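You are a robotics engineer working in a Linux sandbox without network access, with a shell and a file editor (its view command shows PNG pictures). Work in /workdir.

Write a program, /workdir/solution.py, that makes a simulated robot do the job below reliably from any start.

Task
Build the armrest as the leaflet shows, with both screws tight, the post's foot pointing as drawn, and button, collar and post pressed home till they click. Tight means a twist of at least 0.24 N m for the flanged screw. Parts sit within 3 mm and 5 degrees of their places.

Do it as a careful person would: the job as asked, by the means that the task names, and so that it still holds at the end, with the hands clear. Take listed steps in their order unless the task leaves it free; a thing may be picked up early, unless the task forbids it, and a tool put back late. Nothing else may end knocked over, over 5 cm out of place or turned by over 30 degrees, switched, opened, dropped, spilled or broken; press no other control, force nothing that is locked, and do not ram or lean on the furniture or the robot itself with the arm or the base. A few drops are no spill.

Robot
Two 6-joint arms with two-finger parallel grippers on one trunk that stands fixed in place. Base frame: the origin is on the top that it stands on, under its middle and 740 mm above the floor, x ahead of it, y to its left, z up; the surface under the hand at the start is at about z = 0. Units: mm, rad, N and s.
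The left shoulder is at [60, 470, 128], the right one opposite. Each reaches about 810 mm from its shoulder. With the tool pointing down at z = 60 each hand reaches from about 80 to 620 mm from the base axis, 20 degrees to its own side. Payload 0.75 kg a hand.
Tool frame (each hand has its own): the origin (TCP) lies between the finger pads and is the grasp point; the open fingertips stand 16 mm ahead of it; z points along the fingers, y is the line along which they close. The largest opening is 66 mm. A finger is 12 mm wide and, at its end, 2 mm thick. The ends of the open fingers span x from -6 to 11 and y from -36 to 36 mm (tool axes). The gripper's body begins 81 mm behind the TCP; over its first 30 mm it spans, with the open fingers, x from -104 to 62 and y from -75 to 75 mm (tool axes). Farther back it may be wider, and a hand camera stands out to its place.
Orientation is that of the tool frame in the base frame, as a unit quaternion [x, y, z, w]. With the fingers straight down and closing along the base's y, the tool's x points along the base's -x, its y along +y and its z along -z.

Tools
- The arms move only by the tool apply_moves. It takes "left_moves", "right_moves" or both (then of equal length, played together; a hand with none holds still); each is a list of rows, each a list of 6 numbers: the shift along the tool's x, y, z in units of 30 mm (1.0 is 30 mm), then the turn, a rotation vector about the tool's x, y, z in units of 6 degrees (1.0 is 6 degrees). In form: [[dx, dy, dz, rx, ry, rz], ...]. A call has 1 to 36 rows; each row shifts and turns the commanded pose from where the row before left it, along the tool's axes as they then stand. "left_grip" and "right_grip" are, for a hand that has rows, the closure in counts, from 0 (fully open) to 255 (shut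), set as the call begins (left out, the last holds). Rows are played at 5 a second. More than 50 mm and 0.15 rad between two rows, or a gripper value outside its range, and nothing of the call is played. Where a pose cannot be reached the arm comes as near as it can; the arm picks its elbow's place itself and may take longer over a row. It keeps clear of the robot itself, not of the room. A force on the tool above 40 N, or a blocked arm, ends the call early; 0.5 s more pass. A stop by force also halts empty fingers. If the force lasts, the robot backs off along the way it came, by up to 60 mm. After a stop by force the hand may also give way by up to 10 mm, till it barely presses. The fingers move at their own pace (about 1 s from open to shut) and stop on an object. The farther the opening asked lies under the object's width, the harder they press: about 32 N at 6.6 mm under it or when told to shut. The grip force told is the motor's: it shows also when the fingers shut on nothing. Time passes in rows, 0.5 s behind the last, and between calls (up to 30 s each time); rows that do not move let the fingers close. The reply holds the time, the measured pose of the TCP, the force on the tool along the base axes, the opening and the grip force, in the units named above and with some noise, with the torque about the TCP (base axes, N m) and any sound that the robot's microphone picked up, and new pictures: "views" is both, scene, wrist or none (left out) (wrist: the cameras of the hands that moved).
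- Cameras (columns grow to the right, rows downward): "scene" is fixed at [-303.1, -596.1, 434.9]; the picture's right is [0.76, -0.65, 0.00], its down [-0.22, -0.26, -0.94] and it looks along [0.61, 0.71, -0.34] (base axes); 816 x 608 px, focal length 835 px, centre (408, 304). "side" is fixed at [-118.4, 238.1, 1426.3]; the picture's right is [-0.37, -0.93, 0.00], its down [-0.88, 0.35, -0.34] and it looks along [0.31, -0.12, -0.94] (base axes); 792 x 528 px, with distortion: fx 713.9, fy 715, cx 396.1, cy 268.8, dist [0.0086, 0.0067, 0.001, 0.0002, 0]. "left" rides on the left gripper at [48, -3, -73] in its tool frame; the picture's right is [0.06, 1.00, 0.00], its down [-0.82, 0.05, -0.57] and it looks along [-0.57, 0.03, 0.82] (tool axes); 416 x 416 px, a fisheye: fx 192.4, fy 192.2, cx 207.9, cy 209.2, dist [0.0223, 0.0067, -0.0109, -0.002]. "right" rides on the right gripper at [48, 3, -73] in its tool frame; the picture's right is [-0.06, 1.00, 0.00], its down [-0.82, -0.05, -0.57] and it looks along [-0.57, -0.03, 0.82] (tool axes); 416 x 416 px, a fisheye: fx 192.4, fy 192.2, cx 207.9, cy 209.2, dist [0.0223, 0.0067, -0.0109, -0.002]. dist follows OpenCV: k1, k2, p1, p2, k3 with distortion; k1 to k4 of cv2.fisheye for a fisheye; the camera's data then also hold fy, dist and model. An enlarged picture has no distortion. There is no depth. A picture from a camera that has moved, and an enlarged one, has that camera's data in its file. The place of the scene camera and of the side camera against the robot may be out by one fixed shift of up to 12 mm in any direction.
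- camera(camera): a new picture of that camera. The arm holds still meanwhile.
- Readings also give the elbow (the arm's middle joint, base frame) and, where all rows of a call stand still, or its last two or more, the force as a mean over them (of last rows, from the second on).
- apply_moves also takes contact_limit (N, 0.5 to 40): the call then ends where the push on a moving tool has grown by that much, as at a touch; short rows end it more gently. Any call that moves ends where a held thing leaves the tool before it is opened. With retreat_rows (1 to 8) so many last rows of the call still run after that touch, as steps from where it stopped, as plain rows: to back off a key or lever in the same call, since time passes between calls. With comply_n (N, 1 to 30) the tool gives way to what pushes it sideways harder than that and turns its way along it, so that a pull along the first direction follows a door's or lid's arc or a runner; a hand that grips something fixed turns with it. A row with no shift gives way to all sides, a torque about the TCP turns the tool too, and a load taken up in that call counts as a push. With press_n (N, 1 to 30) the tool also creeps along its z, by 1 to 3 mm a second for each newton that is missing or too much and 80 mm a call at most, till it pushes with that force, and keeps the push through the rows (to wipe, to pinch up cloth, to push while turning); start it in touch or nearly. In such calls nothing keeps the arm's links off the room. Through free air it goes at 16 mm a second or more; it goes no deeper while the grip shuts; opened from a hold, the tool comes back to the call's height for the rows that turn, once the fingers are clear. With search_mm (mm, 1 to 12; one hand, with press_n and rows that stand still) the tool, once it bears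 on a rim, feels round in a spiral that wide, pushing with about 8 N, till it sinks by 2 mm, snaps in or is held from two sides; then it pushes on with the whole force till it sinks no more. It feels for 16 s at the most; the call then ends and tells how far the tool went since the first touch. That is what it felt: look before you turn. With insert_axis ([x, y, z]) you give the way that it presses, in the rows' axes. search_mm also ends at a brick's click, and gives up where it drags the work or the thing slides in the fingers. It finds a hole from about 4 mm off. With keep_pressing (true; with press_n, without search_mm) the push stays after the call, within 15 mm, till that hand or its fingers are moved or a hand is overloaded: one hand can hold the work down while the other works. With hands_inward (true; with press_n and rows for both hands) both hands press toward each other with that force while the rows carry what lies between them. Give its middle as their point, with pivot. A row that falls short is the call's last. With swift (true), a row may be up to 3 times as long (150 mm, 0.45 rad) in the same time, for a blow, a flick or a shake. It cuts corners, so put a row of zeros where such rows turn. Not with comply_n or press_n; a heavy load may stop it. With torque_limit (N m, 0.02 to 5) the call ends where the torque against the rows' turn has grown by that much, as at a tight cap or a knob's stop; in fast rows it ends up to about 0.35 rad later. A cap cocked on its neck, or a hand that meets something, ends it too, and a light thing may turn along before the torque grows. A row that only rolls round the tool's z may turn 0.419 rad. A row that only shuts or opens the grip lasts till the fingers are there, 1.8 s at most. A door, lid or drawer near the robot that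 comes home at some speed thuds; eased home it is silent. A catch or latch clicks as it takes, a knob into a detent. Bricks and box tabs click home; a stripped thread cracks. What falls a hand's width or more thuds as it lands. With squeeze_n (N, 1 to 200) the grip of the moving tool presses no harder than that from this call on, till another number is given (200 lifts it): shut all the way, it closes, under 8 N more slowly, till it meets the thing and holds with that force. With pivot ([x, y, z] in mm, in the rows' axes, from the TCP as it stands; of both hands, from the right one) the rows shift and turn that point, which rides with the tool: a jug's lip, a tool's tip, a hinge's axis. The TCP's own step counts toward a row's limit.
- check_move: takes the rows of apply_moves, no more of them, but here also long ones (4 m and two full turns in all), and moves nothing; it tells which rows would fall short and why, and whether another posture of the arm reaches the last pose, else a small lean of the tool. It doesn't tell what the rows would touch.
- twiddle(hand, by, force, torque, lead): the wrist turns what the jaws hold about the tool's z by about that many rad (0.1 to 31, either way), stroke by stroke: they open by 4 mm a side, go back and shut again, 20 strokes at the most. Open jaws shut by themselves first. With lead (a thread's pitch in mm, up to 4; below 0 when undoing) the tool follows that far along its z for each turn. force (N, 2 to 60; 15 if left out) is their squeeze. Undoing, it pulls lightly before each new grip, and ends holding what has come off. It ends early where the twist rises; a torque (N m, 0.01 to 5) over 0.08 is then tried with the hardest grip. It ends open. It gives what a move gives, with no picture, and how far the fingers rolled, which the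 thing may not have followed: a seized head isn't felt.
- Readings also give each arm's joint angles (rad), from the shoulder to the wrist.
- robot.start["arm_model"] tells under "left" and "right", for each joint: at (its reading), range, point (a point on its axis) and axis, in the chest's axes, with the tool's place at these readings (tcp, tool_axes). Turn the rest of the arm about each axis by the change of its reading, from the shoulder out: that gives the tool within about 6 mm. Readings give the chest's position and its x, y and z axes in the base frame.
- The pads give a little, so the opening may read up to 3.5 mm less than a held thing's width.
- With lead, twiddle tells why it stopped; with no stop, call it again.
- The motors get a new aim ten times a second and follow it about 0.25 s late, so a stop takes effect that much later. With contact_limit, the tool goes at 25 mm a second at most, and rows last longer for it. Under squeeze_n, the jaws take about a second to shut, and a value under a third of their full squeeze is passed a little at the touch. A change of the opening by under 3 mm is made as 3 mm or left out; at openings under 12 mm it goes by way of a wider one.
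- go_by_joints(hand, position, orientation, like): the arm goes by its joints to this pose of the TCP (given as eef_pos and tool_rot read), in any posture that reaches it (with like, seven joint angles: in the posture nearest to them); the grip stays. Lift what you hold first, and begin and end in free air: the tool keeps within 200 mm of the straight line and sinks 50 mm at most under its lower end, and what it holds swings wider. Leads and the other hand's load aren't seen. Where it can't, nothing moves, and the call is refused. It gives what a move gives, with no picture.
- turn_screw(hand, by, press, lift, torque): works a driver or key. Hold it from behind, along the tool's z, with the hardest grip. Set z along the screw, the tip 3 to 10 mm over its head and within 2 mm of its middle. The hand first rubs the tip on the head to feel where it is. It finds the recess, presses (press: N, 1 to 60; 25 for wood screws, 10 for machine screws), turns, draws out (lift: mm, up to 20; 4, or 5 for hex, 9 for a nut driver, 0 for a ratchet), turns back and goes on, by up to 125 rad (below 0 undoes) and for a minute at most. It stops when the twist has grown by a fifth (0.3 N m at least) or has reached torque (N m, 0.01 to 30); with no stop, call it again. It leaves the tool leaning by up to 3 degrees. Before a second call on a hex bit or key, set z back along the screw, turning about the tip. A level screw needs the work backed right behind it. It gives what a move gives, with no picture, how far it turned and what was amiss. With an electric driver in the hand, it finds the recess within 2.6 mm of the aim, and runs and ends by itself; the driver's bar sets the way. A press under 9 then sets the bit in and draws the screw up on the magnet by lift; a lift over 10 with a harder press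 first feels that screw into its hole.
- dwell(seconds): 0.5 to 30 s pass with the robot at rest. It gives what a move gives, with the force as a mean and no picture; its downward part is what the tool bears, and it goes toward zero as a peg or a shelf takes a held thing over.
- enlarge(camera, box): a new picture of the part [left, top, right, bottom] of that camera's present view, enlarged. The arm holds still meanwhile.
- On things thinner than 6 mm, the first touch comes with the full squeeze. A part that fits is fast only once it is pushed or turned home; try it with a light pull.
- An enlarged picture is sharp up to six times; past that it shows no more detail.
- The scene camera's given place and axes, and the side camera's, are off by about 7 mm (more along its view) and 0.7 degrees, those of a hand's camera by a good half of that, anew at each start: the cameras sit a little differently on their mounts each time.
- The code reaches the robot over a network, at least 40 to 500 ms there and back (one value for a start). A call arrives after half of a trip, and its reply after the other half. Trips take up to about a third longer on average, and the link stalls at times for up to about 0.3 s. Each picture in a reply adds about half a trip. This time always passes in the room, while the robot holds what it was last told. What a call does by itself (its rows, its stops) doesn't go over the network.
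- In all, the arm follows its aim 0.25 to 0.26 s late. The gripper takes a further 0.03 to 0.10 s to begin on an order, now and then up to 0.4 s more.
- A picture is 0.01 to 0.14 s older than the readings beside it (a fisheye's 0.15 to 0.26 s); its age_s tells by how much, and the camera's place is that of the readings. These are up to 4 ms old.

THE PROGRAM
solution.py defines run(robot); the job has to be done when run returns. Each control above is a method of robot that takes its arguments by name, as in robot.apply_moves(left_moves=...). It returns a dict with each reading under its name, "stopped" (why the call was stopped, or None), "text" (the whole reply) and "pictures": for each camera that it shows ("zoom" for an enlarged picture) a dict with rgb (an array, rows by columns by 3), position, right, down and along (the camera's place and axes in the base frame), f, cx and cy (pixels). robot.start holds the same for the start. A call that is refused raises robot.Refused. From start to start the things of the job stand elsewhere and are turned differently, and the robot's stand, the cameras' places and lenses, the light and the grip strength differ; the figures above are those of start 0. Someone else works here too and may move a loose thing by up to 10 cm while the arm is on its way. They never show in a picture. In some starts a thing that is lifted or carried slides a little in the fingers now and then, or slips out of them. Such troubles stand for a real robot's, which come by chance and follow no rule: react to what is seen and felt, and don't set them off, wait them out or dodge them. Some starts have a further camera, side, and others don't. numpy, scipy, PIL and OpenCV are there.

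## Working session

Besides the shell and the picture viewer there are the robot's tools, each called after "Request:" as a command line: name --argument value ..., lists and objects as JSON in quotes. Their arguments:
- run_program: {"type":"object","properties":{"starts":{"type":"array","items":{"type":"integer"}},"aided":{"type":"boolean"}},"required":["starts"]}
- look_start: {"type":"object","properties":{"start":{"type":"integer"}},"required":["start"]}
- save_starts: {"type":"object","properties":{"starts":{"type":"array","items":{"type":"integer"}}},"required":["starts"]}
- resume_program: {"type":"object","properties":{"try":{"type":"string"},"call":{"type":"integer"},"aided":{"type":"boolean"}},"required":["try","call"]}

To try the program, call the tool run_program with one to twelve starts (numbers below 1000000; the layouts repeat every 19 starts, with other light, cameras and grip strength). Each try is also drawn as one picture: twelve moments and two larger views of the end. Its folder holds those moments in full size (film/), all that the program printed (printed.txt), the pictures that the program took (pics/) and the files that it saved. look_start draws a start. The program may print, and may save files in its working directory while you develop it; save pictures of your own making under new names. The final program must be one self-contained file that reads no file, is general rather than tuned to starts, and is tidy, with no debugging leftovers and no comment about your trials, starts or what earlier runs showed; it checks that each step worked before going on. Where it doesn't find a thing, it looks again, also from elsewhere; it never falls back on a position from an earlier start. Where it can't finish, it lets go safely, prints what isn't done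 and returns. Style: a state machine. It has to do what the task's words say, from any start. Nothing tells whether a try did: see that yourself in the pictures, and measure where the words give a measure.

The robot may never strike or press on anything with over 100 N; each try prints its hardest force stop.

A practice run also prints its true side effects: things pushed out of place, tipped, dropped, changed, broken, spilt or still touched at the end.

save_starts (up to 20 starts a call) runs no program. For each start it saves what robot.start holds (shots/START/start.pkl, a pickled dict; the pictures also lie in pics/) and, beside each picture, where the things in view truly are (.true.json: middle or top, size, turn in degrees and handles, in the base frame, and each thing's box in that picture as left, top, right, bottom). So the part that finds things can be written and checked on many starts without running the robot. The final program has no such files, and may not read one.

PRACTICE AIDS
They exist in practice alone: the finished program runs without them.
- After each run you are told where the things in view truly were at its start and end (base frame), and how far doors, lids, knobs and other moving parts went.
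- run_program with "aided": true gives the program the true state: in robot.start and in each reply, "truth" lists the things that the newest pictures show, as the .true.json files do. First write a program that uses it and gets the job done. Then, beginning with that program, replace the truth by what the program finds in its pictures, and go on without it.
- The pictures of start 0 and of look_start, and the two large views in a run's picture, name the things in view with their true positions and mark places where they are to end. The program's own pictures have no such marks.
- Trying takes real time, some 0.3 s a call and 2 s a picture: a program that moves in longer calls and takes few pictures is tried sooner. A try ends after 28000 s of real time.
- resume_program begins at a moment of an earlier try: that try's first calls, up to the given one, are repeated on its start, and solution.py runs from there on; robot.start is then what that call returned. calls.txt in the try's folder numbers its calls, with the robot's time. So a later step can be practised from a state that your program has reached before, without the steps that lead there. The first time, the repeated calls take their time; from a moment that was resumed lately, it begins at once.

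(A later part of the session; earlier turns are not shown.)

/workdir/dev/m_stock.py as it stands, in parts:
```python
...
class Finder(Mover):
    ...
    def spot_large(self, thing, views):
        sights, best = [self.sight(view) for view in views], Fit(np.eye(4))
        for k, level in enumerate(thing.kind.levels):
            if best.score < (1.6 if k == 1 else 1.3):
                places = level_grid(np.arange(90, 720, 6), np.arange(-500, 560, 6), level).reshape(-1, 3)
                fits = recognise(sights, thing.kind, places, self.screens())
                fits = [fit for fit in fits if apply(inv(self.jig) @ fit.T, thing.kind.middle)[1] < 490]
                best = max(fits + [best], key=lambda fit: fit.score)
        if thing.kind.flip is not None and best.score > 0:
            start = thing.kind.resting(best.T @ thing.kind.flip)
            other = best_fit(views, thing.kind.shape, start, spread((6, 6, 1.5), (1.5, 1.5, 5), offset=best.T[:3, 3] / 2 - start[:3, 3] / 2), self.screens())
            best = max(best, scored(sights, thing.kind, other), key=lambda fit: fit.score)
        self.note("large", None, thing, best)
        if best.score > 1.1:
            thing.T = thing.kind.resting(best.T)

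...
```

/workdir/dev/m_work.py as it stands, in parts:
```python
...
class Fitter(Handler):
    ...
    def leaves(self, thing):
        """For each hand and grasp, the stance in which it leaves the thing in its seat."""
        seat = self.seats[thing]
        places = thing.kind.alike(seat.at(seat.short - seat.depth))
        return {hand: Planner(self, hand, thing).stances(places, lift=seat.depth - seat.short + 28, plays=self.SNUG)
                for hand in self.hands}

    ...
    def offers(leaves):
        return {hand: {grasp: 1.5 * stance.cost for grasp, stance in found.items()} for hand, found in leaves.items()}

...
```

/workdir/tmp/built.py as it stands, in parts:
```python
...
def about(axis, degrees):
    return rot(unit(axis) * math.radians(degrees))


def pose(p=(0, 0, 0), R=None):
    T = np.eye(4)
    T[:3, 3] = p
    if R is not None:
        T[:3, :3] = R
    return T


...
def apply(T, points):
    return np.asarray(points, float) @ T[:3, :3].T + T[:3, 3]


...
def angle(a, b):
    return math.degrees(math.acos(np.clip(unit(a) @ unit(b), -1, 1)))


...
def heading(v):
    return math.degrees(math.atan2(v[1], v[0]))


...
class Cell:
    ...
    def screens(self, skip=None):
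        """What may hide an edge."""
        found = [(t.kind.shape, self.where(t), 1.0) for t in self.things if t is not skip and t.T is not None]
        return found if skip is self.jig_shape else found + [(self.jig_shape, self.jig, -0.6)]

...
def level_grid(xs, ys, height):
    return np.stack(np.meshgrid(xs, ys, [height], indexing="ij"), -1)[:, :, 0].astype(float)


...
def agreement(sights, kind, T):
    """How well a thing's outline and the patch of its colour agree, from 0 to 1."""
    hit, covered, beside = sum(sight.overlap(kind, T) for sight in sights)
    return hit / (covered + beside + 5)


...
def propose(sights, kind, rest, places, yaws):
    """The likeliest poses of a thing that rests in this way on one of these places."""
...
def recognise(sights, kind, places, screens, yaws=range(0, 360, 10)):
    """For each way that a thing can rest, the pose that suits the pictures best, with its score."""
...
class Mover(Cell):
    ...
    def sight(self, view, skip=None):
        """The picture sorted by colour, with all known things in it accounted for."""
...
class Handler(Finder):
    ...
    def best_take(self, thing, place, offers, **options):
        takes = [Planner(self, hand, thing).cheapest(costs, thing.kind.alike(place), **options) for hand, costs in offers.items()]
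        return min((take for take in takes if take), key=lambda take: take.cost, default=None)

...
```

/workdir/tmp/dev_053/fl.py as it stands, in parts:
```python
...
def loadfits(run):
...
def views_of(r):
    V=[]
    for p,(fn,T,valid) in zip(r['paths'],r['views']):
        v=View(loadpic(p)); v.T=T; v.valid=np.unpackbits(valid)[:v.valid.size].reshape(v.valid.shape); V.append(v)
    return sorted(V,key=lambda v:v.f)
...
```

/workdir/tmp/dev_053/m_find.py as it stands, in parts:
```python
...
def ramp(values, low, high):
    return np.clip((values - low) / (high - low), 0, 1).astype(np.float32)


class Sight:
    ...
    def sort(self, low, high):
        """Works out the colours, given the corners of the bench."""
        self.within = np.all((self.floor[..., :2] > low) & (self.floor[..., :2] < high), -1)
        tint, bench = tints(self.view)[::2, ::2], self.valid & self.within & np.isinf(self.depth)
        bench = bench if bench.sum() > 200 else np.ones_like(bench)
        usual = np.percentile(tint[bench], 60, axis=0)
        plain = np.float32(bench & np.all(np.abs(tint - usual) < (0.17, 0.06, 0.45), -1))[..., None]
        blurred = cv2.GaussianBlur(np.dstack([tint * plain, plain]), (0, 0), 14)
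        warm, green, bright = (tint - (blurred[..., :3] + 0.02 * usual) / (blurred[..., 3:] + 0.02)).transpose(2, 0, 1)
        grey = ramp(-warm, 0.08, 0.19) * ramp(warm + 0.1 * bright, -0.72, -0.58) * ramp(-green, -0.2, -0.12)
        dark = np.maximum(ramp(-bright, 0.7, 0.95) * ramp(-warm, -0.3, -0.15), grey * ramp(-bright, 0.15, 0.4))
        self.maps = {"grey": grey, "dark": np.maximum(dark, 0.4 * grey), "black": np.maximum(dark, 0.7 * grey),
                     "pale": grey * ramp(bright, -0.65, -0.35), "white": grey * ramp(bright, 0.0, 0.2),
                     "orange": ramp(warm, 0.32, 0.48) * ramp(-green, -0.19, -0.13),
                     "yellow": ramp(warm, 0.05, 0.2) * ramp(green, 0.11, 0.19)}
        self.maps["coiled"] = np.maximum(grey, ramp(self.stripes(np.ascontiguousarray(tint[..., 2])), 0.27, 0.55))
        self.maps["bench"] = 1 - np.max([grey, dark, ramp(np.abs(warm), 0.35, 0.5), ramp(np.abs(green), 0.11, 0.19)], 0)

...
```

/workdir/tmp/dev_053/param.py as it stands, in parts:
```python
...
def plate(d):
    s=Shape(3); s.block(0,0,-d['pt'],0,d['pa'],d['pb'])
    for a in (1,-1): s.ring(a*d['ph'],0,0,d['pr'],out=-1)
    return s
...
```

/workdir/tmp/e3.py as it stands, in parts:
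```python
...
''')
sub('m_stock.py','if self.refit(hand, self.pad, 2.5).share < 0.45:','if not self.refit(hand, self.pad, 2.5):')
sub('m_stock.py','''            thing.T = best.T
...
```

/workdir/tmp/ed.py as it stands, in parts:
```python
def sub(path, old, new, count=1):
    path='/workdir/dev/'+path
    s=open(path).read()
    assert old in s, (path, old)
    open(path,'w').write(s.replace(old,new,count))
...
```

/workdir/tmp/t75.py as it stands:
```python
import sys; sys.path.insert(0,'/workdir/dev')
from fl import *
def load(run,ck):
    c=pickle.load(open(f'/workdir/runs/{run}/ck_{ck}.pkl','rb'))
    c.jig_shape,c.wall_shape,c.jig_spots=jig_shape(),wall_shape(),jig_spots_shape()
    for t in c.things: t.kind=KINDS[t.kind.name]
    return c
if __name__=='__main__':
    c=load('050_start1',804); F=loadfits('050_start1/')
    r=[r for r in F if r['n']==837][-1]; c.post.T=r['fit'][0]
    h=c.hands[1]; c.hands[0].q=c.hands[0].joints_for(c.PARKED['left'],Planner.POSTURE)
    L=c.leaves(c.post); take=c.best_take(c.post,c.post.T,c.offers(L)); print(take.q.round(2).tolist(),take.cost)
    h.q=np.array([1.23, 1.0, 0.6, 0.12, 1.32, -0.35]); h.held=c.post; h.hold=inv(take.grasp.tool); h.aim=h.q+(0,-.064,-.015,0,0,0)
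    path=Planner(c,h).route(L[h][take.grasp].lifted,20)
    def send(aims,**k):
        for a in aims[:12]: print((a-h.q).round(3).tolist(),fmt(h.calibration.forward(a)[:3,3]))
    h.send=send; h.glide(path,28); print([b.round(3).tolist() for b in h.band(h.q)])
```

```bash
cd /workdir && cat dev/m_vision.py
```

```text
from m_geom import *


# ---------------------------------------------------------------------------
# Pictures, shapes and fitting a shape's edges to pictures
# ---------------------------------------------------------------------------
class View:
    """A picture and its camera. `told` is the camera's pose as given, `T` the best estimate."""

    def __init__(self, picture):
        self.rgb = np.ascontiguousarray(picture["rgb"])
        self.height, self.width = self.rgb.shape[:2]
        axes = np.c_[picture["right"], picture["down"], picture["along"]]
        self.told = pose(picture["position"], Rotation.from_matrix(axes).as_matrix())
        self.T = self.told.copy()
        self.f = float(picture["f"])
        self.focal = vec(self.f, picture.get("fy", self.f))
        self.centre = vec(picture["cx"], picture["cy"]) - 0.5
        self.model = picture.get("model")
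        self.dist = picture.get("dist")
        self.smooth = cv2.GaussianBlur(self.rgb.astype(np.float32), (0, 0), 0.7)
        self.valid = np.ones((self.height, self.width), np.uint8)
        self._edge_maps = {}
        if self.model == "fisheye":
            rows, cols = np.mgrid[:self.height, :self.width]
            radius = np.hypot(cols - self.centre[0], rows - self.centre[1])
            self.valid[radius > 0.505 * self.width] = 0

    def bend(self, theta):
        k, t2 = self.dist, theta * theta
        return theta * (1 + t2 * (k[0] + t2 * (k[1] + t2 * (k[2] + t2 * k[3]))))

    def project(self, points):
        """Pixels of points; those behind the camera land far outside."""
        X = (np.asarray(points, float) - self.T[:3, 3]) @ self.T[:3, :3]
        if self.model == "fisheye":
            r = np.hypot(X[..., 0], X[..., 1]) + 1e-9
            theta = np.arctan2(r, X[..., 2])
            xy = X[..., :2] * (np.where(theta < 1.35, self.bend(theta), 10 * theta) / r)[..., None]
        else:
            xy = X[..., :2] / np.maximum(X[..., 2:], 1e-3)
            if self.model == "radial":
                k1, k2, p1, p2, k3 = self.dist
                x, y = xy[..., 0], xy[..., 1]
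                r2 = np.minimum(x * x + y * y, 2.0)
                scale = 1 + r2 * (k1 + r2 * (k2 + r2 * k3))
                xy = np.stack([x * scale + 2 * p1 * x * y + p2 * (r2 + 2 * x * x),
                               y * scale + p1 * (r2 + 2 * y * y) + 2 * p2 * x * y], -1)
        return xy * self.focal + self.centre

    def rays(self, pixels):
        """Unit directions of pixels."""
        xy = (np.asarray(pixels, float) - self.centre) / self.focal
        if self.model == "fisheye":
            r = np.linalg.norm(xy, axis=-1, keepdims=True) + 1e-9
            theta = np.minimum(r, 1.35)
            for _ in range(5):
                theta = np.minimum(theta + r - self.bend(theta), 1.35)
            X = np.concatenate([xy / r * np.sin(theta), np.cos(theta)], -1)
        else:
            X = unit(np.concatenate([xy, np.ones_like(xy[..., :1])], -1))
        return X @ self.T[:3, :3].T

    def on_plane(self, pixels, height):
        d = self.rays(pixels)
        return self.T[:3, 3] + d * ((height - self.T[2, 3]) / np.minimum(d[..., 2:], -1e-3))

    def edge_maps(self, blur):
        """How much the picture looks like an edge, for each of eight directions of the normal."""
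        if blur not in self._edge_maps:
            gx, gy = (cv2.Sobel(self.smooth, cv2.CV_32F, *d) / 8 for d in ((1, 0), (0, 1)))
            xx, xy, yy = (gx * gx).sum(2), (gx * gy).sum(2), (gy * gy).sum(2)
            floor = (3.0 + 0.02 * self.smooth.mean(2)) ** 2
            maps = []
            for a in np.arange(8) * math.pi / 8:
                c, s = math.cos(a), math.sin(a)
                across = c * c * xx + 2 * c * s * xy + s * s * yy
                m = (np.maximum(2 * across - xx - yy, 0) / (xx + yy + floor)) ** 2 * self.valid
                m = cv2.GaussianBlur(m.astype(np.float32), (0, 0), blur)
                maps.append(m - cv2.blur(m, (int(8 * blur) | 1,) * 2) * 0.6)
            self._edge_maps[blur] = np.array(maps)
        return self._edge_maps[blur]

    def mask_balls(self, balls):
        for ball, pixel in zip(balls, self.project(balls[:, :3])):
            radius = self.f * ball[3] / max(np.linalg.norm(ball[:3] - self.T[:3, 3]), 2 * ball[3])
            cv2.circle(self.valid, np.clip(pixel, -2e4, 2e4).astype(int).tolist(), int(radius), 0, -1)

    def shows(self, pixels, margin=2):
        u, v = pixels[..., 0], pixels[..., 1]
        inside = (u >= margin) & (v >= margin) & (u <= self.width - 1 - margin) & (v <= self.height - 1 - margin)
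        return inside & (self.valid[np.clip(v, 0, self.height - 1).astype(int), np.clip(u, 0, self.width - 1).astype(int)] > 0)


def sample(image, pixels):
    """Bilinear values of an image at a 2-d array of pixels."""
    return cv2.remap(image, np.clip(pixels, -1e4, 1e4).astype(np.float32), None, cv2.INTER_LINEAR,
                     borderMode=cv2.BORDER_REPLICATE)


class Shape:
    """A rigid thing: points along its edges, and the boxes and cylinders that it fills.

    In a picture all its edges together may lie about `swell` mm farther out or in."""

    def __init__(self, step=2.0, swell=0.2):
        self.step, self.swell = step, swell
        self.rows = np.zeros((0, 13))      # point, tangent, the two faces' normals, weight
        self.limbs = []                    # upright round walls: x, y, z0, z1, both radii, weight
        self.boxes = []                    # middle, half sizes
        self.drums = []                    # x, y, radius, z0, z1

    def add(self, points, tangents, n1, n2, weight):
        parts = [np.broadcast_to(np.asarray(a, float), points.shape) for a in (points, tangents, n1, n2)]
        self.rows = np.r_[self.rows, np.c_[np.hstack(parts), np.full(len(points), weight)]]

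    def line(self, a, b, n1, n2, trim=0.0, weight=1.0):
        a, b = vec(*a), vec(*b)
        length, t = np.linalg.norm(b - a), unit(b - a)
        count = max(1, round((length - 2 * trim) / self.step))
        along = trim + (np.arange(count) + 0.5) / count * (length - 2 * trim)
        self.add(a + along[:, None] * t, t, n1, n2, weight)

    def ring(self, x, y, z, radius, up=1, out=1, weight=1.0, lean=0.0):
        """A level circle between a flat face (up or down) and a wall that faces out or in."""
        count = max(20, round(2 * math.pi * radius / self.step))
        a = (np.arange(count) + 0.5) * 2 * math.pi / count
        radial = np.c_[np.cos(a), np.sin(a), 0 * a]
        self.add(vec(x, y, z) + radius * radial, cross(EZ, radial), unit(up * EZ + lean * out * radial), out * radial, weight)

    def rectangle(self, x, y, z, a, b, up=1, out=1, trim=0.0, weight=1.0):
        """A level rectangle of half sizes a and b between a flat face and walls."""
        for s in (1, -1):
            self.line((x - a, y + s * b, z), (x + a, y + s * b, z), up * EZ, out * s * EY, trim, weight)
            self.line((x + s * a, y - b, z), (x + s * a, y + b, z), up * EZ, out * s * EX, trim, weight)

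    def solid(self, x, y, z0, z1, a, b):
        self.boxes.append((vec(x, y, (z0 + z1) / 2), vec(a, b, (z1 - z0) / 2)))

    def block(self, x, y, z0, z1, a, b, trim=0.0, weight=1.0, foot=True, inset=0.0):
        self.solid(x, y, z0, z1, a, b)
        self.rectangle(x, y, z1, a, b, 1, 1, trim, weight)
        if foot:
            self.rectangle(x, y, z0, a, b, -1, 1, trim, weight)
        for s in (1, -1):
            for t in (1, -1):
                cx, cy = x + s * (a - inset), y + t * (b - inset)
                self.line((cx, cy, z0), (cx, cy, z1), s * EX, t * EY, 0.5, weight)

    def tube(self, z0, z1, a, b, bevel):
        """Fills a block whose top has the bevelled mouth that takes the post."""
        self.rectangle(0, 0, z1, 20.6 + bevel, 10.6 + bevel, out=-1, weight=0.5)
        self.rectangle(0, 0, z1 - bevel, 20.6, 10.6, out=-1, weight=0.7)
        self.solid(0, 0, z0, z1 - 2.5, a, b)
        for s in (1, -1):
            self.solid(s * (a + 23) / 2, 0, z1 - 3.5, z1, (a - 23) / 2, b)
            self.solid(0, s * (b + 13) / 2, z1 - 3.5, z1, a, (b - 13) / 2)

    def drum(self, x, y, z0, z1, radius, weight=1.0):
        self.drums.append(vec(x, y, radius, z0, z1))
        if weight:
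            self.limbs.append((x, y, z0, z1, radius, radius, weight))

    def lathe(self, profile, weight=1.0):
        """A body turned about z, given by heights and radii."""
        for (z0, r0), (z1, r1) in zip(profile, profile[1:]):
            self.drums.append(vec(0, 0, min(r0, r1), z0, z1))
            self.limbs.append((0, 0, z0, z1, r0, r1, weight))

    def ball(self):
        """The middle and radius of a ball round all that the shape fills."""
        solids = self.boxes + [(vec(x, y, (z0 + z1) / 2), vec(r, r, (z1 - z0) / 2)) for x, y, r, z0, z1 in self.drums]
        low, high = np.min([m - h for m, h in solids], 0), np.max([m + h for m, h in solids], 0)
        return (low + high) / 2, np.linalg.norm(high - low) / 2

    def edges(self, eye):
        """Points, tangents, outward directions and weights of the edges that face the eye."""
        P, n1, n2 = self.rows[:, :3], self.rows[:, 6:9], self.rows[:, 9:12]
        sight = unit(eye - P)
        keep = np.maximum((sight * n1).sum(1), (sight * n2).sum(1)) > 0.06
        out = [np.c_[self.rows[keep, :6], (n1 + n2)[keep], self.rows[keep, 12]]]
        for x, y, z0, z1, r0, r1, weight in self.limbs:
            slope = (r1 - r0) / (z1 - z0)
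            cosine = (r0 + slope * (eye[2] - z0)) / (math.hypot(eye[0] - x, eye[1] - y) + 1e-9)
            if abs(cosine) < 0.75:
                count = max(2, round(math.hypot(z1 - z0, r1 - r0) / self.step))
                along = (np.arange(count)[:, None] + 0.5) / count * (z1 - z0)
                for side in (1, -1):
                    a = math.atan2(eye[1] - y, eye[0] - x) + side * math.acos(cosine)
                    c, s = math.cos(a), math.sin(a)
                    rows = np.tile(vec(x + r0 * c, y + r0 * s, z0, slope * c, slope * s, 1, c, s, -slope, weight), (count, 1))
                    rows[:, :3] += along * rows[:, 3:6]
                    out.append(rows)
        out = np.vstack(out)
        return out[:, :3], out[:, 3:6], out[:, 6:9], out[:, 9]

    def entry(self, eye, d, grow=-0.4):
        """After how many of the steps d each ray from the eye meets the shape (all in its own frame)."""
        d = np.where(np.abs(d) < 1e-9, 1e-9, d)
        spans = []
        for middle, half in self.boxes:
            half = np.maximum(half + grow, 0.05)
            t0, t1 = (middle - half - eye) / d, (middle + half - eye) / d
            spans.append((np.minimum(t0, t1).max(1), np.maximum(t0, t1).min(1)))
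        for x, y, radius, z0, z1 in self.drums:
            o = eye[:2] - (x, y)
            a, b = (d[:, :2] ** 2).sum(1), d[:, :2] @ o
            s = np.sqrt(np.maximum(b * b - a * (o @ o - (radius + grow) ** 2), 0))
            t0, t1 = (z0 - grow - eye[2]) / d[:, 2], (z1 + grow - eye[2]) / d[:, 2]
            spans.append((np.maximum((-b - s) / a, np.minimum(t0, t1)), np.minimum((-b + s) / a, np.maximum(t0, t1))))
        return np.min([np.where((near < far) & (far > 0), near, np.inf) for near, far in spans] + [np.full(len(d), np.inf)], 0)

    def hides(self, eye, points, grow=-0.4):
        return self.entry(eye, points - eye, grow) < 1


def seen_edges(view, shape, T, others=(), margin=2):
    """The shape's edge points that the view shows, as points, tangents, outward directions, weights."""
    eye = view.T[:3, 3]
    own_eye = apply(inv(T), eye)
    P, tangent, outward, weight = shape.edges(own_eye)
    keep = view.shows(view.project(apply(T, P)), margin)
    keep[keep] = ~shape.hides(own_eye, P[keep] + 0.5 * outward[keep])
    for other, place, grow in others:
        back = inv(place)
        keep[keep] = ~other.hides(apply(back, eye), apply(back @ T, P[keep]), grow)
    return P[keep], tangent[keep], outward[keep], weight[keep]


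def edge_normals(view, P, tangent, outward):
    """Pixels of edge points and the unit normals of the edges there."""
    u = view.project(P)
    t = unit(view.project(P + 0.1 * tangent) - u)
    n = np.c_[t[:, 1], -t[:, 0]]
    flip = ((view.project(P + 0.1 * outward) - u) * n).sum(1) < 0
    n[flip] *= -1
    return u, n


def edge_steps(view, u, n, reach, count=4):
    """The strongest colour steps along the normals, as offsets (px) and strengths."""
    offsets = np.arange(-math.ceil(reach) - 2, math.ceil(reach) + 3, 1.0)
    line = u[:, None] + offsets[None, :, None] * n[:, None]
    t = np.c_[-n[:, 1], n[:, 0]][:, None]
    profile = sum(sample(view.smooth, line + s * t) for s in (-1.2, 0, 1.2)) / 3
    step = np.linalg.norm(profile[:, 2:] - profile[:, :-2], axis=2) / (2 + 0.012 * profile[:, 1:-1].mean(2))
    a, b, c = step[:, :-2], step[:, 1:-1], step[:, 2:]
    peak = (b >= a) & (b > c) & (b > 1.6) & view.shows(line[:, 2:-2], 1)
    where = offsets[2:-2] + 0.5 * (a - c) / np.minimum(a - 2 * b + c, -1e-6)
    strength = np.where(peak, b, 0)
    order = np.argsort(-strength, 1)[:, :count]
    strength = np.take_along_axis(strength, order, 1)
    return np.where(strength > 0, np.take_along_axis(where, order, 1), 1e3), strength


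class Fit:
    """A fitted pose with its covariance, the share of edges that were found, and their number."""

    def __init__(self, T, cov=None, share=0.0, count=0, rms=9.0):
        self.T, self.share, self.count, self.rms = T, share, count, rms
        self.cov = np.eye(6) * 1e4 if cov is None else cov
        self.score = 0.0

    @property
    def p(self):
        return self.T[:3, 3]


def carried(offset):
    """Maps a body's twist at its origin to its twist at a point this far from there."""
    lever = np.eye(6)
    lever[:3, 3:] = cross(np.eye(3), np.asarray(offset, float)).T
    return lever


def spread(shift, turn, axes=np.eye(3), offset=(0, 0, 0)):
    """Information matrix for standard deviations in mm and degrees along the given axes, at a point of a body."""
    info = np.zeros((6, 6))
    info[:3, :3] = axes @ np.diag(1 / (np.ones(3) * shift) ** 2) @ axes.T
    info[3:, 3:] = axes @ np.diag(1 / np.radians(np.ones(3) * turn) ** 2) @ axes.T
    return carried(offset).T @ info @ carried(offset)


def pixel_jacobian(view, P, origin):
    """Change of the pixels of points per twist about the origin: N x 2 x 6."""
    u = view.project(P)
    J = np.stack([(view.project(P + 0.01 * e) - u) / 0.01 for e in np.eye(3)], -1)
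    return np.concatenate([J, cross((P - origin)[:, None], J)], -1)


def fit_shape(views, shape, start, prior, others=(), reach=(8, 4, 2.5), centre=None):
    """Moves a shape from its start pose till its edges lie on the pictures' edges.

    `prior` is the information matrix of the pose about `centre` (by default the start)."""
    centre = start if centre is None else centre
    T, result, grown, swell = start.copy(), Fit(start), 0.0, shape.swell
    for radius in reach:
        data = []
        for view in views:
            P, tangent, outward, weight = seen_edges(view, shape, T, others)
            if len(P):
                u, n = edge_normals(view, apply(T, P), tangent @ T[:3, :3].T, outward @ T[:3, :3].T)
                data.append((view, P, u, n, weight) + edge_steps(view, u, n, radius))
        if not data:
            return Fit(start)
        for scale in np.geomspace(radius, max(0.35 * radius, 1.1), 4):
            H, g = np.pad(prior, (0, 1)), np.r_[prior @ gap(centre, T), -grown / swell ** 2]
            H[6, 6] = swell ** -2
            residuals, weights = [], []
            for view, P, u, n, weight, offset, strength in data:
                W = apply(T, P)
                J = np.einsum("ni,nij->nj", n, pixel_jacobian(view, W, T[:3, 3]))
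                J = np.c_[J, np.linalg.norm(J[:, :3], axis=1)]
                r = offset - (((view.project(W) - u) * n).sum(1) + grown * J[:, 6])[:, None]
                trust = strength / (strength + 8)
                best = np.argmax(trust * np.exp(-0.5 * (r / scale) ** 2) - 1e-9 * np.abs(r), 1)[:, None]
                r, trust = np.take_along_axis(r, best, 1)[:, 0], np.take_along_axis(trust, best, 1)[:, 0]
                w = weight * trust * np.clip(1 - (r / (1.5 * scale)) ** 2, 0, 1) ** 2
                w = w * min(1.0, 120 / len(P)) / (0.45 * scale) ** 2
                H += (J.T * w) @ J
                g += (J.T * w) @ np.where(w > 0, r, 0)
                residuals.append(r)
                weights.append(weight)
            step = np.linalg.solve(H, g)
            T, grown = nudged(T, step[:6]), np.clip(grown + step[6], -2 * swell, 2 * swell)
        r, w = np.concatenate(residuals), np.concatenate(weights)
        good = np.abs(r) < 1.2
        result = Fit(T, np.linalg.inv(H)[:6, :6], (w * good).sum() / w.sum(), int(good.sum()),
                     float(np.sqrt(np.mean(r[good] ** 2))) if good.any() else 9.0)
    return result


def scatter(views, shape, centre, prior, others, count=3):
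    """Coarse search: draws poses from the prior and breeds those whose edges lie best on the pictures' edges."""
    random, sets = np.random.default_rng(0), []
    for view in views:
        P, tangent, outward, weight = seen_edges(view, shape, centre, others)
        if len(P) > 5:
            some = random.permutation(len(P))[:140]
            P, tangent, outward = apply(centre, P[some]), tangent[some] @ centre[:3, :3].T, outward[some] @ centre[:3, :3].T
            n = edge_normals(view, P, tangent, outward)[1]
            J = np.einsum("ni,nij->nj", n, pixel_jacobian(view, P, centre[:3, 3]))
            sets.append((view, P - centre[:3, 3], direction_bins(n), weight[some], J))
    if not sets:
        return []
    metric = sum(J.T @ J for *_, J in sets) / sum(len(J) for *_, J in sets)
    twists, cov = np.zeros((1, 6)), 1.3 * np.linalg.inv(prior)
    for blur, draws, kept in ((5, 3000, 150), (5, 1200, 80), (2.5, 1000, 60), (2.5, 600, 40), (1.5, 600, 60)):
        noise = random.multivariate_normal(np.zeros(6), cov, draws, check_valid="ignore")
        twists = np.r_[twists, twists[np.arange(draws) % len(twists)] + noise]
        turns, scores = Rotation.from_rotvec(twists[:, 3:]).as_matrix().transpose(0, 2, 1), 0.0
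        for view, P, bins, weight, _ in sets:
            col, row = np.rint(view.project(P @ turns + centre[:3, 3] + twists[:, None, :3])).astype(int).transpose(2, 0, 1)
            scores += view.edge_maps(blur)[bins, row.clip(0, view.height - 1), col.clip(0, view.width - 1)] @ weight
        scores = scores * (1 + blur) / sum(weight.sum() for *_, weight, _ in sets) - 0.008 * ((twists @ prior) * twists).sum(1)
        twists, cov = twists[np.argsort(-scores)[:kept]], np.linalg.inv(6 * prior + 5 * metric / blur ** 2)
    found = []
    for twist in twists:
        if all((twist - other) @ metric @ (twist - other) > 9 for other in found):
            found.append(twist)
    return [nudged(centre, twist) for twist in found[:count]]


def best_fit(views, shape, centre, prior, others):
    """The pose within the prior that suits the pictures best."""
    def merit(fit):
        error = gap(fit.T, centre)
        return fit.share - 0.2 * fit.rms - 0.004 * error @ prior @ error

    fits = [fit_shape(views, shape, T, prior, others, (5, 3, 2), centre) for T in scatter(views, shape, centre, prior, others)]
    return max(fits + [fit_shape(views, shape, centre, prior, others, (10, 6, 3, 2))], key=merit)


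def direction_bins(normals):
    return np.round(np.arctan2(normals[:, 1], normals[:, 0]) / (math.pi / 8)).astype(int) % 8


def shift_scores(view, u, n, weight, reach, blur=1.5):
    """Mean edge likeness of edge points for every shift of the picture within the reach."""
    maps = np.pad(view.edge_maps(blur), ((0, 0), (reach, reach + 1), (reach, reach + 1)))
    size = 2 * reach + 1
    score = np.zeros((size, size), np.float32)
    for (col, row), k, w in zip(np.round(u).astype(int), direction_bins(n), weight):
        score += w * maps[k, row:row + size, col:col + size]
    return score / max(weight.sum(), 1e-9)


def search_shape(view, shape, T, reach, others=(), turns=(0,), axis=None, blur=1.5, limit=500):
    """Coarse search: swings the shape round the camera and turns it about an axis through it."""
    eye, best = view.T[:3, 3], (-1.0, T)
    P, tangent, outward, weight = seen_edges(view, shape, T, others)
    if len(P) < 8:
        return best
    every = len(P) // limit + 1
    P, tangent, outward, weight = P[::every], tangent[::every], outward[::every], weight[::every]
    middle = apply(T, P).mean(0)
    for degrees in turns:
        turned = pose(middle, about(middle - eye if axis is None else axis, degrees)) @ pose(-middle) @ T
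        u, n = edge_normals(view, apply(turned, P), tangent @ turned[:3, :3].T, outward @ turned[:3, :3].T)
        keep = view.shows(u, 0)
        score = shift_scores(view, u[keep], n[keep], weight[keep], reach, blur) * keep.mean()
        row, col = np.unravel_index(np.argmax(score), score.shape)
        if score[row, col] > best[0]:
            moved = view.rays(view.project(middle) + (col - reach, row - reach))
            best = (float(score[row, col]), pose(eye, turn_onto(middle - eye, moved)) @ pose(-eye) @ turned)
    return best
```

```bash
cd /workdir/tmp && cat > t100.py <<'E'
from t75 import *
c=load('054_start38',67); F=loadfits('054_start38')
print([(r['n'],r['by'],r['kind']) for r in F][:14])
r=[r for r in F if r['n']==107][0]
print(r['truth'])
V=views_of(r); c.plate.T=None
class R: pass
c.note=lambda *a,**k: None
S=[c.sight(V[0])]
for level in PLATE.levels:
    places = level_grid(np.arange(90, 720, 6), np.arange(-500, 560, 6), level).reshape(-1, 3)
    P=propose(S,PLATE,PLATE.rests[0],places,range(0,360,10))
    print(level,[(fmt(T[:3,3]),round(heading(T[:3,0])),round(agreement(S,PLATE,T),2)) for T in P])
    f=recognise(S,PLATE,places,c.screens())[0]
    print('   ',fmt(f.p),'%.0f'%heading(f.T[:3,0]),'%.0f'%angle(f.T[:3,2],EZ),'sh %.2f sc %.2f'%(f.share,f.score))
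s=S[0]
im=np.hstack([s.maps['pale'],s.maps['grey'],s.claimed*1.0,s.within*1.0])*255
cv2.imwrite('m.png',cv2.resize(im.astype(np.uint8),None,fx=2,fy=2))
E
python t100.py
```

```text
[(74, 'refit', 'pad'), (78, 'inspect', 'plate'), (99, 'refit', 'pad'), (107, 'confirm', 'plate'), (107, 'confirm', 'plate'), (107, 'confirm', 'plate'), (107, '<genexpr>', 'plate'), (124, 'refit', 'pad'), (182, 'refit', 'pad'), (216, 'refit', 'pad'), (274, 'refit', 'pad'), (332, 'refit', 'pad'), (390, 'refit', 'pad'), (448, 'refit', 'pad')]
[{'name': 'backing plate', 'centre': [356.0, 82.0, 49.0], 'size': [204.0, 48.0, 4.0], 'yaw': -68.0, 'tilt': 5, 'foot_top_z': [38.0, 60.0]}, {'name': 'backing plate', 'centre': [356.0, 82.0, 49.0], 'size': [204.0, 48.0, 4.0], 'yaw': -68.0, 'tilt': 5, 'foot_top_z': [38.0, 60.0]}]
22 [('[197.3 655.6 22.0]', 80, np.float64(0.45)), ('[602.0 642.6 22.0]', 50, np.float64(0.48)), ('[628.9 606.4 22.0]', 20, np.float64(0.44)), ('[205.6 641.9 22.0]', 110, np.float64(0.47)), ('[547.2 619.5 22.0]', 130, np.float64(0.38)), ('[617.1 589.4 22.0]', 150, np.float64(0.38))]
    [230.6 652.0 20.3] 75 4 sh 0.55 sc 1.04
0 [('[123.4 649.9 0.0]', 60, np.float64(0.43)), ('[732.5 632.8 0.0]', 40, np.float64(0.36)), ('[89.3 652.6 0.0]', 80, np.float64(0.43)), ('[631.3 649.4 0.0]', 100, np.float64(0.33)), ('[373.6 135.1 0.0]', -60, np.float64(0.22)), ('[753.4 590.7 0.0]', 10, np.float64(0.31))]
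    [71.6 637.8 -1.5] 61 15 sh 0.91 sc 1.18
12 [('[726.1 649.7 12.0]', 70, np.float64(0.43)), ('[758.4 639.0 12.0]', 50, np.float64(0.43)), ('[696.0 646.0 12.0]', 90, np.float64(0.36)), ('[646.4 631.9 12.0]', 120, np.float64(0.32)), ('[729.9 616.6 12.0]', 30, np.float64(0.39)), ('[751.4 586.7 12.0]', 10, np.float64(0.38))]
    [747.2 655.7 11.6] 58 4 sh 0.91 sc 1.40
38.0 [('[466.5 561.6 38.0]', 0, np.float64(0.49)), ('[476.2 584.7 38.0]', 20, np.float64(0.44)), ('[360.0 104.1 38.0]', -70, np.float64(0.65)), ('[475.6 584.8 38.0]', 150, np.float64(0.44)), ('[460.1 610.7 38.0]', 40, np.float64(0.42)), ('[186.4 610.3 38.0]', 130, np.float64(0.5))]
    [355.9 99.9 40.2] -69 5 sh 0.81 sc 1.55
50.0 [('[465.2 527.2 50.0]', 0, np.float64(0.47)), ('[473.4 549.8 50.0]', 20, np.float64(0.41)), ('[464.2 537.9 50.0]', -20, np.float64(0.39)), ('[454.4 575.5 50.0]', 40, np.float64(0.41)), ('[186.6 581.5 50.0]', 130, np.float64(0.49)), ('[428.7 592.3 50.0]', 60, np.float64(0.43))]
    [452.1 517.1 47.8] -0 2 sh 0.73 sc 1.23
```

View /workdir/tmp/m.png

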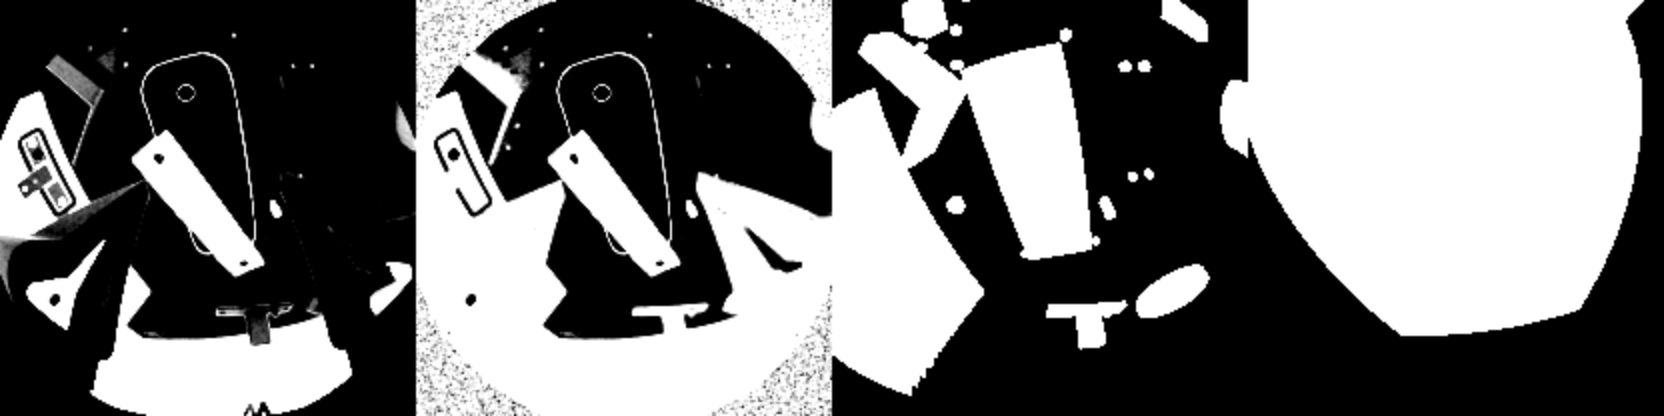

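```bash
cd /workdir/tmp && cat > e1.py <<'E'
from ed import *
sub('m_find.py','''"pale": grey * ramp(bright, -0.65, -0.35), "white"''','''"pale": grey * ramp(bright, -0.65, -0.35) * self.within, "white"''')
sub('m_stock.py','''        sights, best = [self.sight(view) for view in views], Fit(np.eye(4))
        for k, level in enumerate(thing.kind.levels):
            if best.score < (1.6 if k == 1 else 1.3):
                places = level_grid(np.arange(90, 720, 6), np.arange(-500, 560, 6), level).reshape(-1, 3)
                fits = recognise(sights, thing.kind, places, self.screens())
                fits = [fit for fit in fits if apply(inv(self.jig) @ fit.T, thing.kind.middle)[1] < 490]
''','''        sights, best = [self.sight(view) for view in views], Fit(np.eye(4))
        for k, level in enumerate(thing.kind.levels):
            if best.score < (1.6 if k == 1 else 1.3):
                places = level_grid(np.arange(90, self.jig[0, 3] + 350, 6), np.arange(-500, 560, 6), level).reshape(-1, 3)
                fits = recognise(sights, thing.kind, places, self.screens())
                fits = [fit for fit in fits if np.all(apply(inv(self.jig) @ fit.T, thing.kind.middle)[:2] < (320, 490))]
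''')
E
python e1.py; cat ed.py; cat >> t100.py <<'E'
t=r['truth'][0]
T=r['shift0']@pose(t['centre'],about(EZ,-68)@about(EY,5))@pose(-2*EZ)
print(apply(T,[[-102,0,0],[102,0,0]]))
c.plate.T=T
L=c.leaves(c.plate); take=c.best_take(c.plate,T,c.offers(L)); print(take and (take.hand.side,take.cost,take.opening))
E
python t100.py
```

```text
def sub(path, old, new, count=1):
    path='/workdir/dev/'+path
    s=open(path).read()
    assert old in s, (path, old)
    open(path,'w').write(s.replace(old,new,count))
def cut(path,a,b,new):
    p='/workdir/dev/'+path; s=open(p).read(); i=s.index(a); j=s.index(b,i) if b else len(s)
    open(p,'w').write(s[:i]+new+s[j:])
[(74, 'refit', 'pad'), (78, 'inspect', 'plate'), (99, 'refit', 'pad'), (107, 'confirm', 'plate'), (107, 'confirm', 'plate'), (107, 'confirm', 'plate'), (107, '<genexpr>', 'plate'), (124, 'refit', 'pad'), (182, 'refit', 'pad'), (216, 'refit', 'pad'), (274, 'refit', 'pad'), (332, 'refit', 'pad'), (390, 'refit', 'pad'), (448, 'refit', 'pad')]
[{'name': 'backing plate', 'centre': [356.0, 82.0, 49.0], 'size': [204.0, 48.0, 4.0], 'yaw': -68.0, 'tilt': 5, 'foot_top_z': [38.0, 60.0]}, {'name': 'backing plate', 'centre': [356.0, 82.0, 49.0], 'size': [204.0, 48.0, 4.0], 'yaw': -68.0, 'tilt': 5, 'foot_top_z': [38.0, 60.0]}]
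22 [('[360.6 131.9 22.0]', 110, np.float64(0.66)), ('[534.0 -12.0 22.0]', 90, np.float64(0.0)), ('[370.8 144.5 22.0]', -50, np.float64(0.31)), ('[562.6 21.2 22.0]', 70, np.float64(0.0)), ('[502.8 -118.6 22.0]', -130, np.float64(0.0)), ('[447.9 56.6 22.0]', 30, np.float64(0.57))]
    [358.2 115.9 24.5] 114 6 sh 0.59 sc 1.32
0 [('[558.0 -55.0 0.0]', -90, np.float64(0.0)), ('[381.6 113.9 0.0]', 110, np.float64(0.3)), ('[353.6 89.8 0.0]', -40, np.float64(0.27)), ('[277.8 145.4 0.0]', -130, np.float64(0.21)), ('[513.4 74.7 0.0]', 10, np.float64(0.26)), ('[459.9 62.6 0.0]', 30, np.float64(0.38))]
    [369.9 129.8 0.7] 110 1 sh 0.33 sc 0.67
12 [('[364.8 131.7 12.0]', -70, np.float64(0.58)), ('[555.0 -58.0 12.0]', -90, np.float64(0.0)), ('[379.8 135.5 12.0]', -50, np.float64(0.23)), ('[453.9 56.6 12.0]', 30, np.float64(0.6)), ('[368.6 -2.9 12.0]', -120, np.float64(0.41)), ('[508.0 58.0 12.0]', 180, np.float64(0.31))]
    [364.8 140.2 11.6] -74 1 sh 0.37 sc 0.90
38.0 [('[360.0 104.1 38.0]', -70, np.float64(0.65)), ('[531.0 -76.0 38.0]', -90, np.float64(0.0)), ('[382.8 84.5 38.0]', -50, np.float64(0.23)), ('[541.4 -76.2 38.0]', -110, np.float64(0.0)), ('[458.2 14.4 38.0]', -20, np.float64(0.26)), ('[464.0 46.0 38.0]', 0, np.float64(0.39))]
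    [355.9 99.9 40.2] -69 5 sh 0.81 sc 1.55
50.0 [('[356.1 91.4 50.0]', 110, np.float64(0.78)), ('[513.0 6.0 50.0]', 90, np.float64(0.0)), ('[544.6 0.2 50.0]', 70, np.float64(0.0)), ('[382.8 96.5 50.0]', -50, np.float64(0.22)), ('[452.2 17.4 50.0]', -20, np.float64(0.24)), ('[574.8 -16.6 50.0]', -130, np.float64(0.0))]
    [357.5 86.8 47.6] 112 4 sh 0.98 sc 1.83
[[318.8 181.2  55.9]
 [395.5  -7.   38.1]]
('left', np.float64(2.444232025399167), 62)
```

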